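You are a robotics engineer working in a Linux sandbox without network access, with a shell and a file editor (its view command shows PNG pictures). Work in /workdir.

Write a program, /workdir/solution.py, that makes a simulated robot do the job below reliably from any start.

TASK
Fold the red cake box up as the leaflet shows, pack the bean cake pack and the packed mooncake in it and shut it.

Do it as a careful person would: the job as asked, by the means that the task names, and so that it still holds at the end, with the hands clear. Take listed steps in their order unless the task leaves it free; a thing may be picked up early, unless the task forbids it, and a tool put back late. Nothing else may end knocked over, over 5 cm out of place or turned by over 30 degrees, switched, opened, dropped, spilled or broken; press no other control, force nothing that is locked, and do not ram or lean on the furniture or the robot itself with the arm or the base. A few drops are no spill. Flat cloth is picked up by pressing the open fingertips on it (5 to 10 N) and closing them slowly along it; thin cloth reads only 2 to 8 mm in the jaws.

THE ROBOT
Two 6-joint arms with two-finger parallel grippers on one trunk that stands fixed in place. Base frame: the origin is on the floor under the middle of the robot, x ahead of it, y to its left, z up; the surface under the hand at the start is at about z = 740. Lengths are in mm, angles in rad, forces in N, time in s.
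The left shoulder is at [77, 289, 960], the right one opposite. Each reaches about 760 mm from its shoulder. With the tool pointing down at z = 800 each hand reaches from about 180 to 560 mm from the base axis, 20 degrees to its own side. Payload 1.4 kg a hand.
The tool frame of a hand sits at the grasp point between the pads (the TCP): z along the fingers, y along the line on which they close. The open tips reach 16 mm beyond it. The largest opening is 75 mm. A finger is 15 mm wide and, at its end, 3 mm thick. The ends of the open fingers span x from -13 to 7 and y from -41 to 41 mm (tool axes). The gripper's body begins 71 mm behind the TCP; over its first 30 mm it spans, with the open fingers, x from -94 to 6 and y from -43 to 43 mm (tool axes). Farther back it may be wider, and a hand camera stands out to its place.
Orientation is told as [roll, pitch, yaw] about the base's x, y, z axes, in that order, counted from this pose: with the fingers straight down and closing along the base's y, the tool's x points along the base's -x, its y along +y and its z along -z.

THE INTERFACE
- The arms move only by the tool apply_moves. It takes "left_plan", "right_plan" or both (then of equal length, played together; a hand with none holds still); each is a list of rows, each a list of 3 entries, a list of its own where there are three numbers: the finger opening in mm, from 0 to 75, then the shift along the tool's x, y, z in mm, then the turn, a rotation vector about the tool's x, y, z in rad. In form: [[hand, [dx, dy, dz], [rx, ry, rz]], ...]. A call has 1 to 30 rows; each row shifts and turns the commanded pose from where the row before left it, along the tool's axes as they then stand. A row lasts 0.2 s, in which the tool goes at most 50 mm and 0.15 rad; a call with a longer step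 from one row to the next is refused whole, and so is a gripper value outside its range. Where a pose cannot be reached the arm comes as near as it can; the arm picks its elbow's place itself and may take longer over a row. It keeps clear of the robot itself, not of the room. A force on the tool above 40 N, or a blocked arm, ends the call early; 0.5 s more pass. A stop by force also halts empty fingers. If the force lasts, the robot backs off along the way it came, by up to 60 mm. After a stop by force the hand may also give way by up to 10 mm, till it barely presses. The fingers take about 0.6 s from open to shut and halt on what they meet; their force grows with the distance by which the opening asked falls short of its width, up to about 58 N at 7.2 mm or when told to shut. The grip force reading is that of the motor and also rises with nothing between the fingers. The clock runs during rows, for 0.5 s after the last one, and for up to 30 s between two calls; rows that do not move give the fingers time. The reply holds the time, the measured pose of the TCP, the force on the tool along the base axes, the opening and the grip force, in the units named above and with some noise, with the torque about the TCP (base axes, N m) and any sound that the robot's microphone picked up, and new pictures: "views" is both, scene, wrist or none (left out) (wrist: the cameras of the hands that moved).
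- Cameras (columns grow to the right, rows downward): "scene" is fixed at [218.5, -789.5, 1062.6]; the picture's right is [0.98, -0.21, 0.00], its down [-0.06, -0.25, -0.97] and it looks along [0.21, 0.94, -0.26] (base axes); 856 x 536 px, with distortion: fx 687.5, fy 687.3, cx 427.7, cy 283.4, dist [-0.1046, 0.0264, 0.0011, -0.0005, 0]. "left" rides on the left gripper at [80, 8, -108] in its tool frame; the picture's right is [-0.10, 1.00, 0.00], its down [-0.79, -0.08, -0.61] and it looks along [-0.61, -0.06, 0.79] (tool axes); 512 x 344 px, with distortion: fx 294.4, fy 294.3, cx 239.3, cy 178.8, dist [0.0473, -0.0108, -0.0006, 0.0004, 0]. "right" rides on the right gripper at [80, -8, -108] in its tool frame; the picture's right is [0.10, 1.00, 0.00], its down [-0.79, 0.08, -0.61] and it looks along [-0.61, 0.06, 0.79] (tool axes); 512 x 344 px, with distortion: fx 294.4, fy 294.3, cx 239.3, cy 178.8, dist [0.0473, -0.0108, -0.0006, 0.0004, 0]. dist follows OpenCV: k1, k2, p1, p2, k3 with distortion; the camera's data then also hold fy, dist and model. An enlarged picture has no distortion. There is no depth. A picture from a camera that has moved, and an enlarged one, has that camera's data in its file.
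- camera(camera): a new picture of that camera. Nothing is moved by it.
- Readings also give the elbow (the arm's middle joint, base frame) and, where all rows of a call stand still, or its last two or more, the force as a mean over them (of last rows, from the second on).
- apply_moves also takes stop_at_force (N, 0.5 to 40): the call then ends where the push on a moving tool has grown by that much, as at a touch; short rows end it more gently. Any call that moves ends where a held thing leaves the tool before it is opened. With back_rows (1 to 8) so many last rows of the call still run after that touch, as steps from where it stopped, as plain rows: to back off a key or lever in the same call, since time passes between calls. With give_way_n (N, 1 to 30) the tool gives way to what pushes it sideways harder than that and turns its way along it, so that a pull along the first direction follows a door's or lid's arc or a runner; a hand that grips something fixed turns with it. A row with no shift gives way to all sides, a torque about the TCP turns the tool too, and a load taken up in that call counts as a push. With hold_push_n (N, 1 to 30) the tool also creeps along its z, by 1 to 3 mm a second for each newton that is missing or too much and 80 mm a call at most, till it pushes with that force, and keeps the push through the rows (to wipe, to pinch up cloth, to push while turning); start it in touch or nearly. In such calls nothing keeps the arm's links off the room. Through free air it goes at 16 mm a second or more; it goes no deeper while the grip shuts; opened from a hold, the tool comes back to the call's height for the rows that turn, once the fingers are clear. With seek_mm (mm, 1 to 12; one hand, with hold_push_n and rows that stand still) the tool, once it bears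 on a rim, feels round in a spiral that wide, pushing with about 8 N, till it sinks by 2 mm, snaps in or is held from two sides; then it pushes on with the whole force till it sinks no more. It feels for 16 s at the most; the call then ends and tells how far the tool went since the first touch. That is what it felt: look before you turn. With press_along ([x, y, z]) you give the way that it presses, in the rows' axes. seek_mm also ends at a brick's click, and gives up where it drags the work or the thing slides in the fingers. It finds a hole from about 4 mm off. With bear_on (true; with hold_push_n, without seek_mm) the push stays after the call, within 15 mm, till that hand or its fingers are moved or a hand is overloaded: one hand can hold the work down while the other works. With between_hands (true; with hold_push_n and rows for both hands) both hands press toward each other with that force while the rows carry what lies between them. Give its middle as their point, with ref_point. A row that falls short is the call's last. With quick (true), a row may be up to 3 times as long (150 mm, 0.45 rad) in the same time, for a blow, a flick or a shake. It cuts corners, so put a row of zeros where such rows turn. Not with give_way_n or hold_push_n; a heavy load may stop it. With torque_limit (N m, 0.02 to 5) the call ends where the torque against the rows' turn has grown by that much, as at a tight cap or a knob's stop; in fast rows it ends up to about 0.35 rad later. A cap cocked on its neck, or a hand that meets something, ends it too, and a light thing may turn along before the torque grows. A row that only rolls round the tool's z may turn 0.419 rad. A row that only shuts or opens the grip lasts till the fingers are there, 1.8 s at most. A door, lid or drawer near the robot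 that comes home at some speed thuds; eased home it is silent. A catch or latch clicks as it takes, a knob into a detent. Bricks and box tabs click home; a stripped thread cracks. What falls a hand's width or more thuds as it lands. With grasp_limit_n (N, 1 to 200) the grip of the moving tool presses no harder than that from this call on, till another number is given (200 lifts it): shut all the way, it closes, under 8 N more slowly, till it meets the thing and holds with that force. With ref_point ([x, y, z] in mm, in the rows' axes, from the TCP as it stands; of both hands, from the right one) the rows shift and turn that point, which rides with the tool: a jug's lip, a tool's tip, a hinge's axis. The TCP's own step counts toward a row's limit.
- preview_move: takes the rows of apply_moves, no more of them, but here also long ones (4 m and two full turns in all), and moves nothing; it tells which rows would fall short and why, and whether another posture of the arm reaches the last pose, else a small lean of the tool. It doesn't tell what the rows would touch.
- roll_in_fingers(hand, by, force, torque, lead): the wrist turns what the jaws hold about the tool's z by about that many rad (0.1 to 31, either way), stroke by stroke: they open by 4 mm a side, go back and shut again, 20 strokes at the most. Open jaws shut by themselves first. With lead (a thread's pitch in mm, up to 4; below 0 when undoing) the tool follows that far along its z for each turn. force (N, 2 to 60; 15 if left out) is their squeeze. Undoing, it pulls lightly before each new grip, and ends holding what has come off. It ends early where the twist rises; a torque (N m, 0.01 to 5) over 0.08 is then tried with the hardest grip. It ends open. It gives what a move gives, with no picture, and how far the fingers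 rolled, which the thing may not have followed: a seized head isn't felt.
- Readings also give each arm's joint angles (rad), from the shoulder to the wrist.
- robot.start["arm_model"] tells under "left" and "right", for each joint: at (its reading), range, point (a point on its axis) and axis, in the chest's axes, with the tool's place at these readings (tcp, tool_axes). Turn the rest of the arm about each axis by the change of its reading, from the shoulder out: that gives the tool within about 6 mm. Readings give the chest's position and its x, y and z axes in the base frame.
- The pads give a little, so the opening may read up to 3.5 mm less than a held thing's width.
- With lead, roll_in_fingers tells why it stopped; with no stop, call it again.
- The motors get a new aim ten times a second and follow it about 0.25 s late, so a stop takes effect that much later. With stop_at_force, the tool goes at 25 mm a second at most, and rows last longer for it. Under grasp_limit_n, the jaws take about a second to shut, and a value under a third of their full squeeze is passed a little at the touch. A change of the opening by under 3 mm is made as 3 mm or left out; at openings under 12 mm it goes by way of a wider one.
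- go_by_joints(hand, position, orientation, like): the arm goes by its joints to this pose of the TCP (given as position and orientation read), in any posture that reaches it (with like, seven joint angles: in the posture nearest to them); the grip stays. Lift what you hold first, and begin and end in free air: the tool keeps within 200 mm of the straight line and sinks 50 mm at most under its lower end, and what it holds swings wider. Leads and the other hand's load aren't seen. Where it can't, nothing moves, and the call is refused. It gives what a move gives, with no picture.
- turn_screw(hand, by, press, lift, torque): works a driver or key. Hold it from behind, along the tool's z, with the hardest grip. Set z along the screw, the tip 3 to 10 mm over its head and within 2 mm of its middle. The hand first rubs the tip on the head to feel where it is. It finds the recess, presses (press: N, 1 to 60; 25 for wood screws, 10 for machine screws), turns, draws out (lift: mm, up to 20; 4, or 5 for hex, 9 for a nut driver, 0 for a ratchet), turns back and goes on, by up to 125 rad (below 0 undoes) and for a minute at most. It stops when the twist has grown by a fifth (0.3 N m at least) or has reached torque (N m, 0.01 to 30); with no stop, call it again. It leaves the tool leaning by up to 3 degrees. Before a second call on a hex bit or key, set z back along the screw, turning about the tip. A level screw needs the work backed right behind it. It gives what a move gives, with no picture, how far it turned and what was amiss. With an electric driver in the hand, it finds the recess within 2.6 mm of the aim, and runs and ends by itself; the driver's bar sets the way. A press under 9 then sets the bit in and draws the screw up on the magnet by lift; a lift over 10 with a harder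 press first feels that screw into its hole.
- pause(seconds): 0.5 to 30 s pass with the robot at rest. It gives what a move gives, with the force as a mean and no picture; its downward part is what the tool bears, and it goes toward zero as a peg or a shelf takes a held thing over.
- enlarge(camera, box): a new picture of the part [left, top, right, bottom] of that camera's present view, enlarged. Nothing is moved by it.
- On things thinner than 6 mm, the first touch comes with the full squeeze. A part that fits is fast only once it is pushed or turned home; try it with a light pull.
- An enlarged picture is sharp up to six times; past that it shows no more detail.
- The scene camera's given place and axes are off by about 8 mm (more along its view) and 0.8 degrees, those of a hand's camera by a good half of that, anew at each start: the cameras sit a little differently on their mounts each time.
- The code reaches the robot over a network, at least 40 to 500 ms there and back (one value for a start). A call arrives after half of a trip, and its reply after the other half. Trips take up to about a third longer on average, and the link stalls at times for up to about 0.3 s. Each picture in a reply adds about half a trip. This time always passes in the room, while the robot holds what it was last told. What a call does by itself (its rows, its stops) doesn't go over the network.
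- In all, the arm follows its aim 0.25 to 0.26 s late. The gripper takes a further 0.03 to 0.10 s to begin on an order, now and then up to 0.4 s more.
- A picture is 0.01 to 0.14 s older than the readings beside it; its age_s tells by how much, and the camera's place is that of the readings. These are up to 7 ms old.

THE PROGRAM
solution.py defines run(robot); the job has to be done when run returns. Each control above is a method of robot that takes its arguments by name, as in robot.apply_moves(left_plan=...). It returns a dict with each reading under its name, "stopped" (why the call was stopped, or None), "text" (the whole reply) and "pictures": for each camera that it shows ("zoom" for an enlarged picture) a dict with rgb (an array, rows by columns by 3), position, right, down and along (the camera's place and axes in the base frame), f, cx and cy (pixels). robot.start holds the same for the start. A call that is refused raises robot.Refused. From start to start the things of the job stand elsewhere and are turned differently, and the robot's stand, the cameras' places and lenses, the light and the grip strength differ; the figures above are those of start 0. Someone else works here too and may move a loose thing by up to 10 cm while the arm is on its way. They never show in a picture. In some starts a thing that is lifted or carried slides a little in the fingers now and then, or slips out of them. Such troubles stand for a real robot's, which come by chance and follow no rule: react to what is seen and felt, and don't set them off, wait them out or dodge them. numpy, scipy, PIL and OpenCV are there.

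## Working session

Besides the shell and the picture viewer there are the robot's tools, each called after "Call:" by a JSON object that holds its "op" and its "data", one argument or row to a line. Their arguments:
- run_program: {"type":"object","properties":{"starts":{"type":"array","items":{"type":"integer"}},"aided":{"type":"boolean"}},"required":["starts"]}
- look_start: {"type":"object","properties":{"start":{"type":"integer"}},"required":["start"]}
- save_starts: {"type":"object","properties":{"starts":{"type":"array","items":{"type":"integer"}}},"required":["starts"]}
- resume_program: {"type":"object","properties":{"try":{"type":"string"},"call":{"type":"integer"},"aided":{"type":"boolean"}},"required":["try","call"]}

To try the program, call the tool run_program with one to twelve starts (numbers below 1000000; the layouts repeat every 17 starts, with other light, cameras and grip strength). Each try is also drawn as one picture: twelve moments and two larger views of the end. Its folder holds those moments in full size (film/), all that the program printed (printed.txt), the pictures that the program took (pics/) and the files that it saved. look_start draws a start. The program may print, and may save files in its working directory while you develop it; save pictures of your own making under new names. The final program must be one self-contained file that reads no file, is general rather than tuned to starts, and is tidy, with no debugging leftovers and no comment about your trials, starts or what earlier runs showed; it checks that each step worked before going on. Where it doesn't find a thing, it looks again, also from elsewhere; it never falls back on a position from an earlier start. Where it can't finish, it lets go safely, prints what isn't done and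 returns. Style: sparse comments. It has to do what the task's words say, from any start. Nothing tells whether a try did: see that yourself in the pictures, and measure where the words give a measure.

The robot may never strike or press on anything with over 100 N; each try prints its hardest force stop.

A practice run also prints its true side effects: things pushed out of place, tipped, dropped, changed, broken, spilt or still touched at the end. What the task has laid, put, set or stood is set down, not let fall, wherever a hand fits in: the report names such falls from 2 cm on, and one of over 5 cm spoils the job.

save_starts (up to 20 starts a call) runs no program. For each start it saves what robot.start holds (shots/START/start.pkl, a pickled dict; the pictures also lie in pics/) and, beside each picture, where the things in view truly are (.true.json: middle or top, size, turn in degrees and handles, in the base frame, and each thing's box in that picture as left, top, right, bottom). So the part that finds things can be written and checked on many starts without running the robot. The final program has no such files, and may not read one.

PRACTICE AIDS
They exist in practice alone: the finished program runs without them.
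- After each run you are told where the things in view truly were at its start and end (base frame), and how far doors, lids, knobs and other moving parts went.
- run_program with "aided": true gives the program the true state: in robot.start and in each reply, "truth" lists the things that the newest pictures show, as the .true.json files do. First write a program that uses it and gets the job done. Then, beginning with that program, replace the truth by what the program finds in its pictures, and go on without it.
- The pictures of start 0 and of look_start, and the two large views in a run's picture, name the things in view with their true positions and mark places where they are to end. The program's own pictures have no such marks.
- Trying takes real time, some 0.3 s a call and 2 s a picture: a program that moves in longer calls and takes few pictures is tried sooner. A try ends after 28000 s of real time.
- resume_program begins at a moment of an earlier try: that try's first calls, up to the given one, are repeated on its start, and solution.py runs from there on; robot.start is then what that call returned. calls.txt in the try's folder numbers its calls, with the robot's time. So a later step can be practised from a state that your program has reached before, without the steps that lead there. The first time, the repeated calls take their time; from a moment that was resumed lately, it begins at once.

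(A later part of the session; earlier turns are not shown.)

View /workdir/dev/mont_end_128.png

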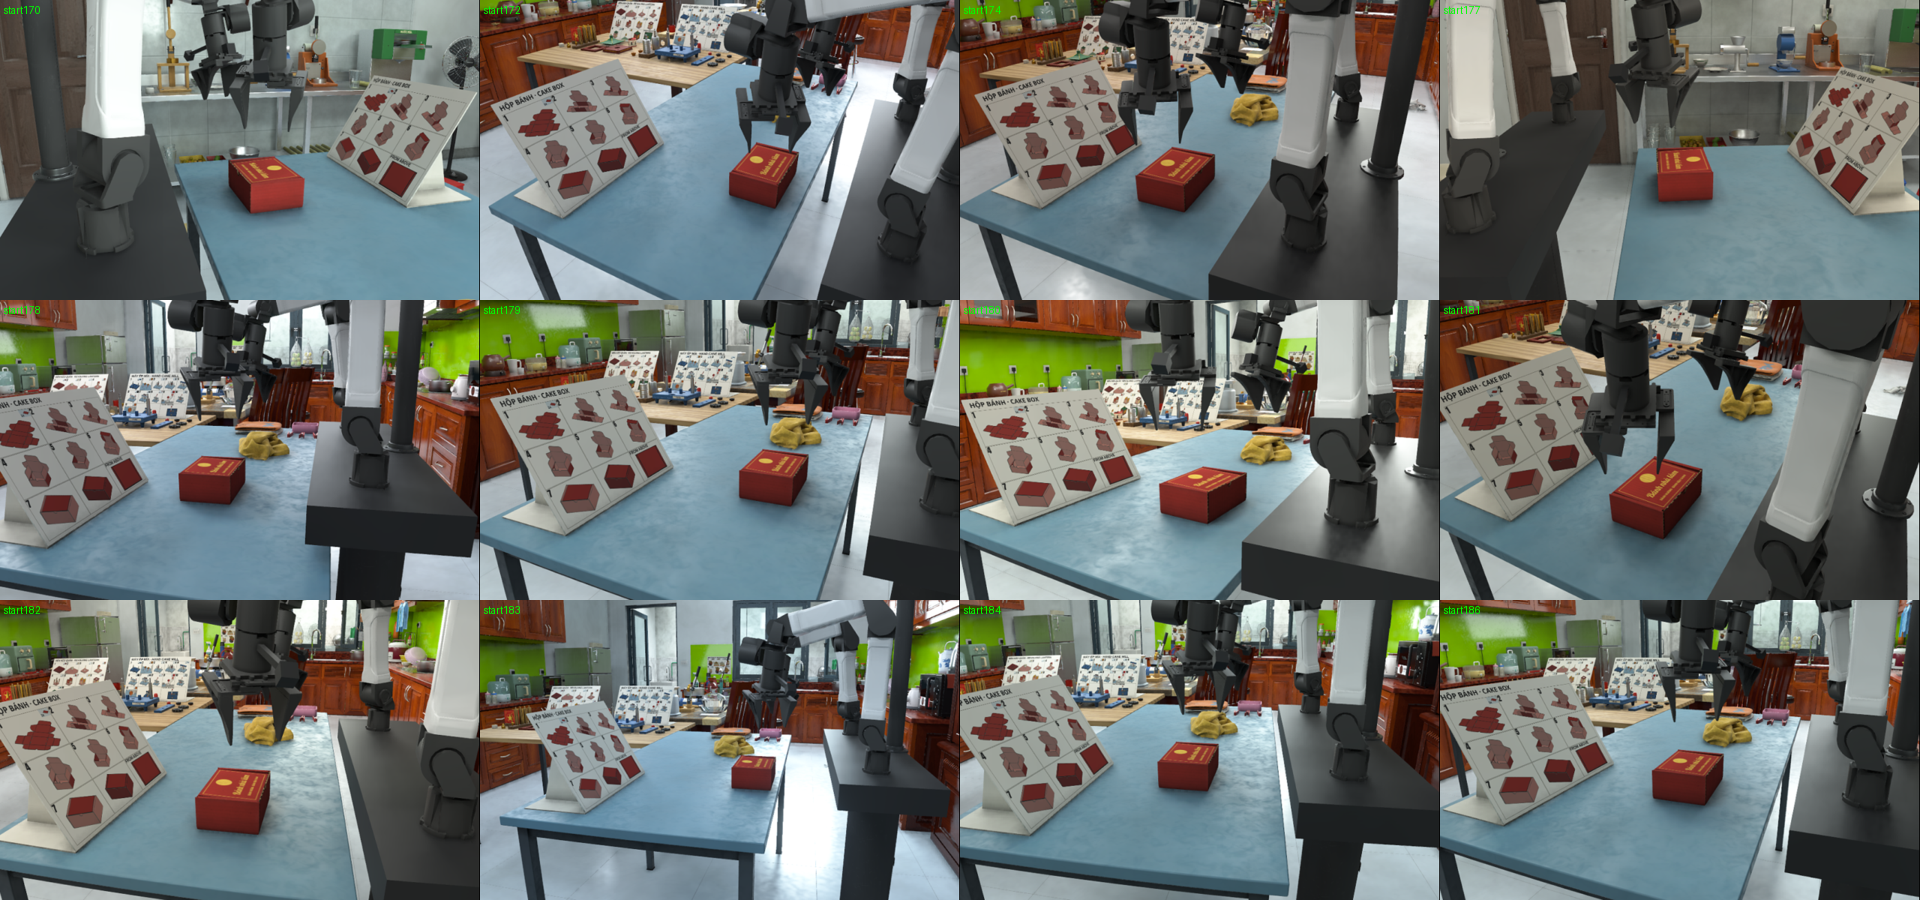

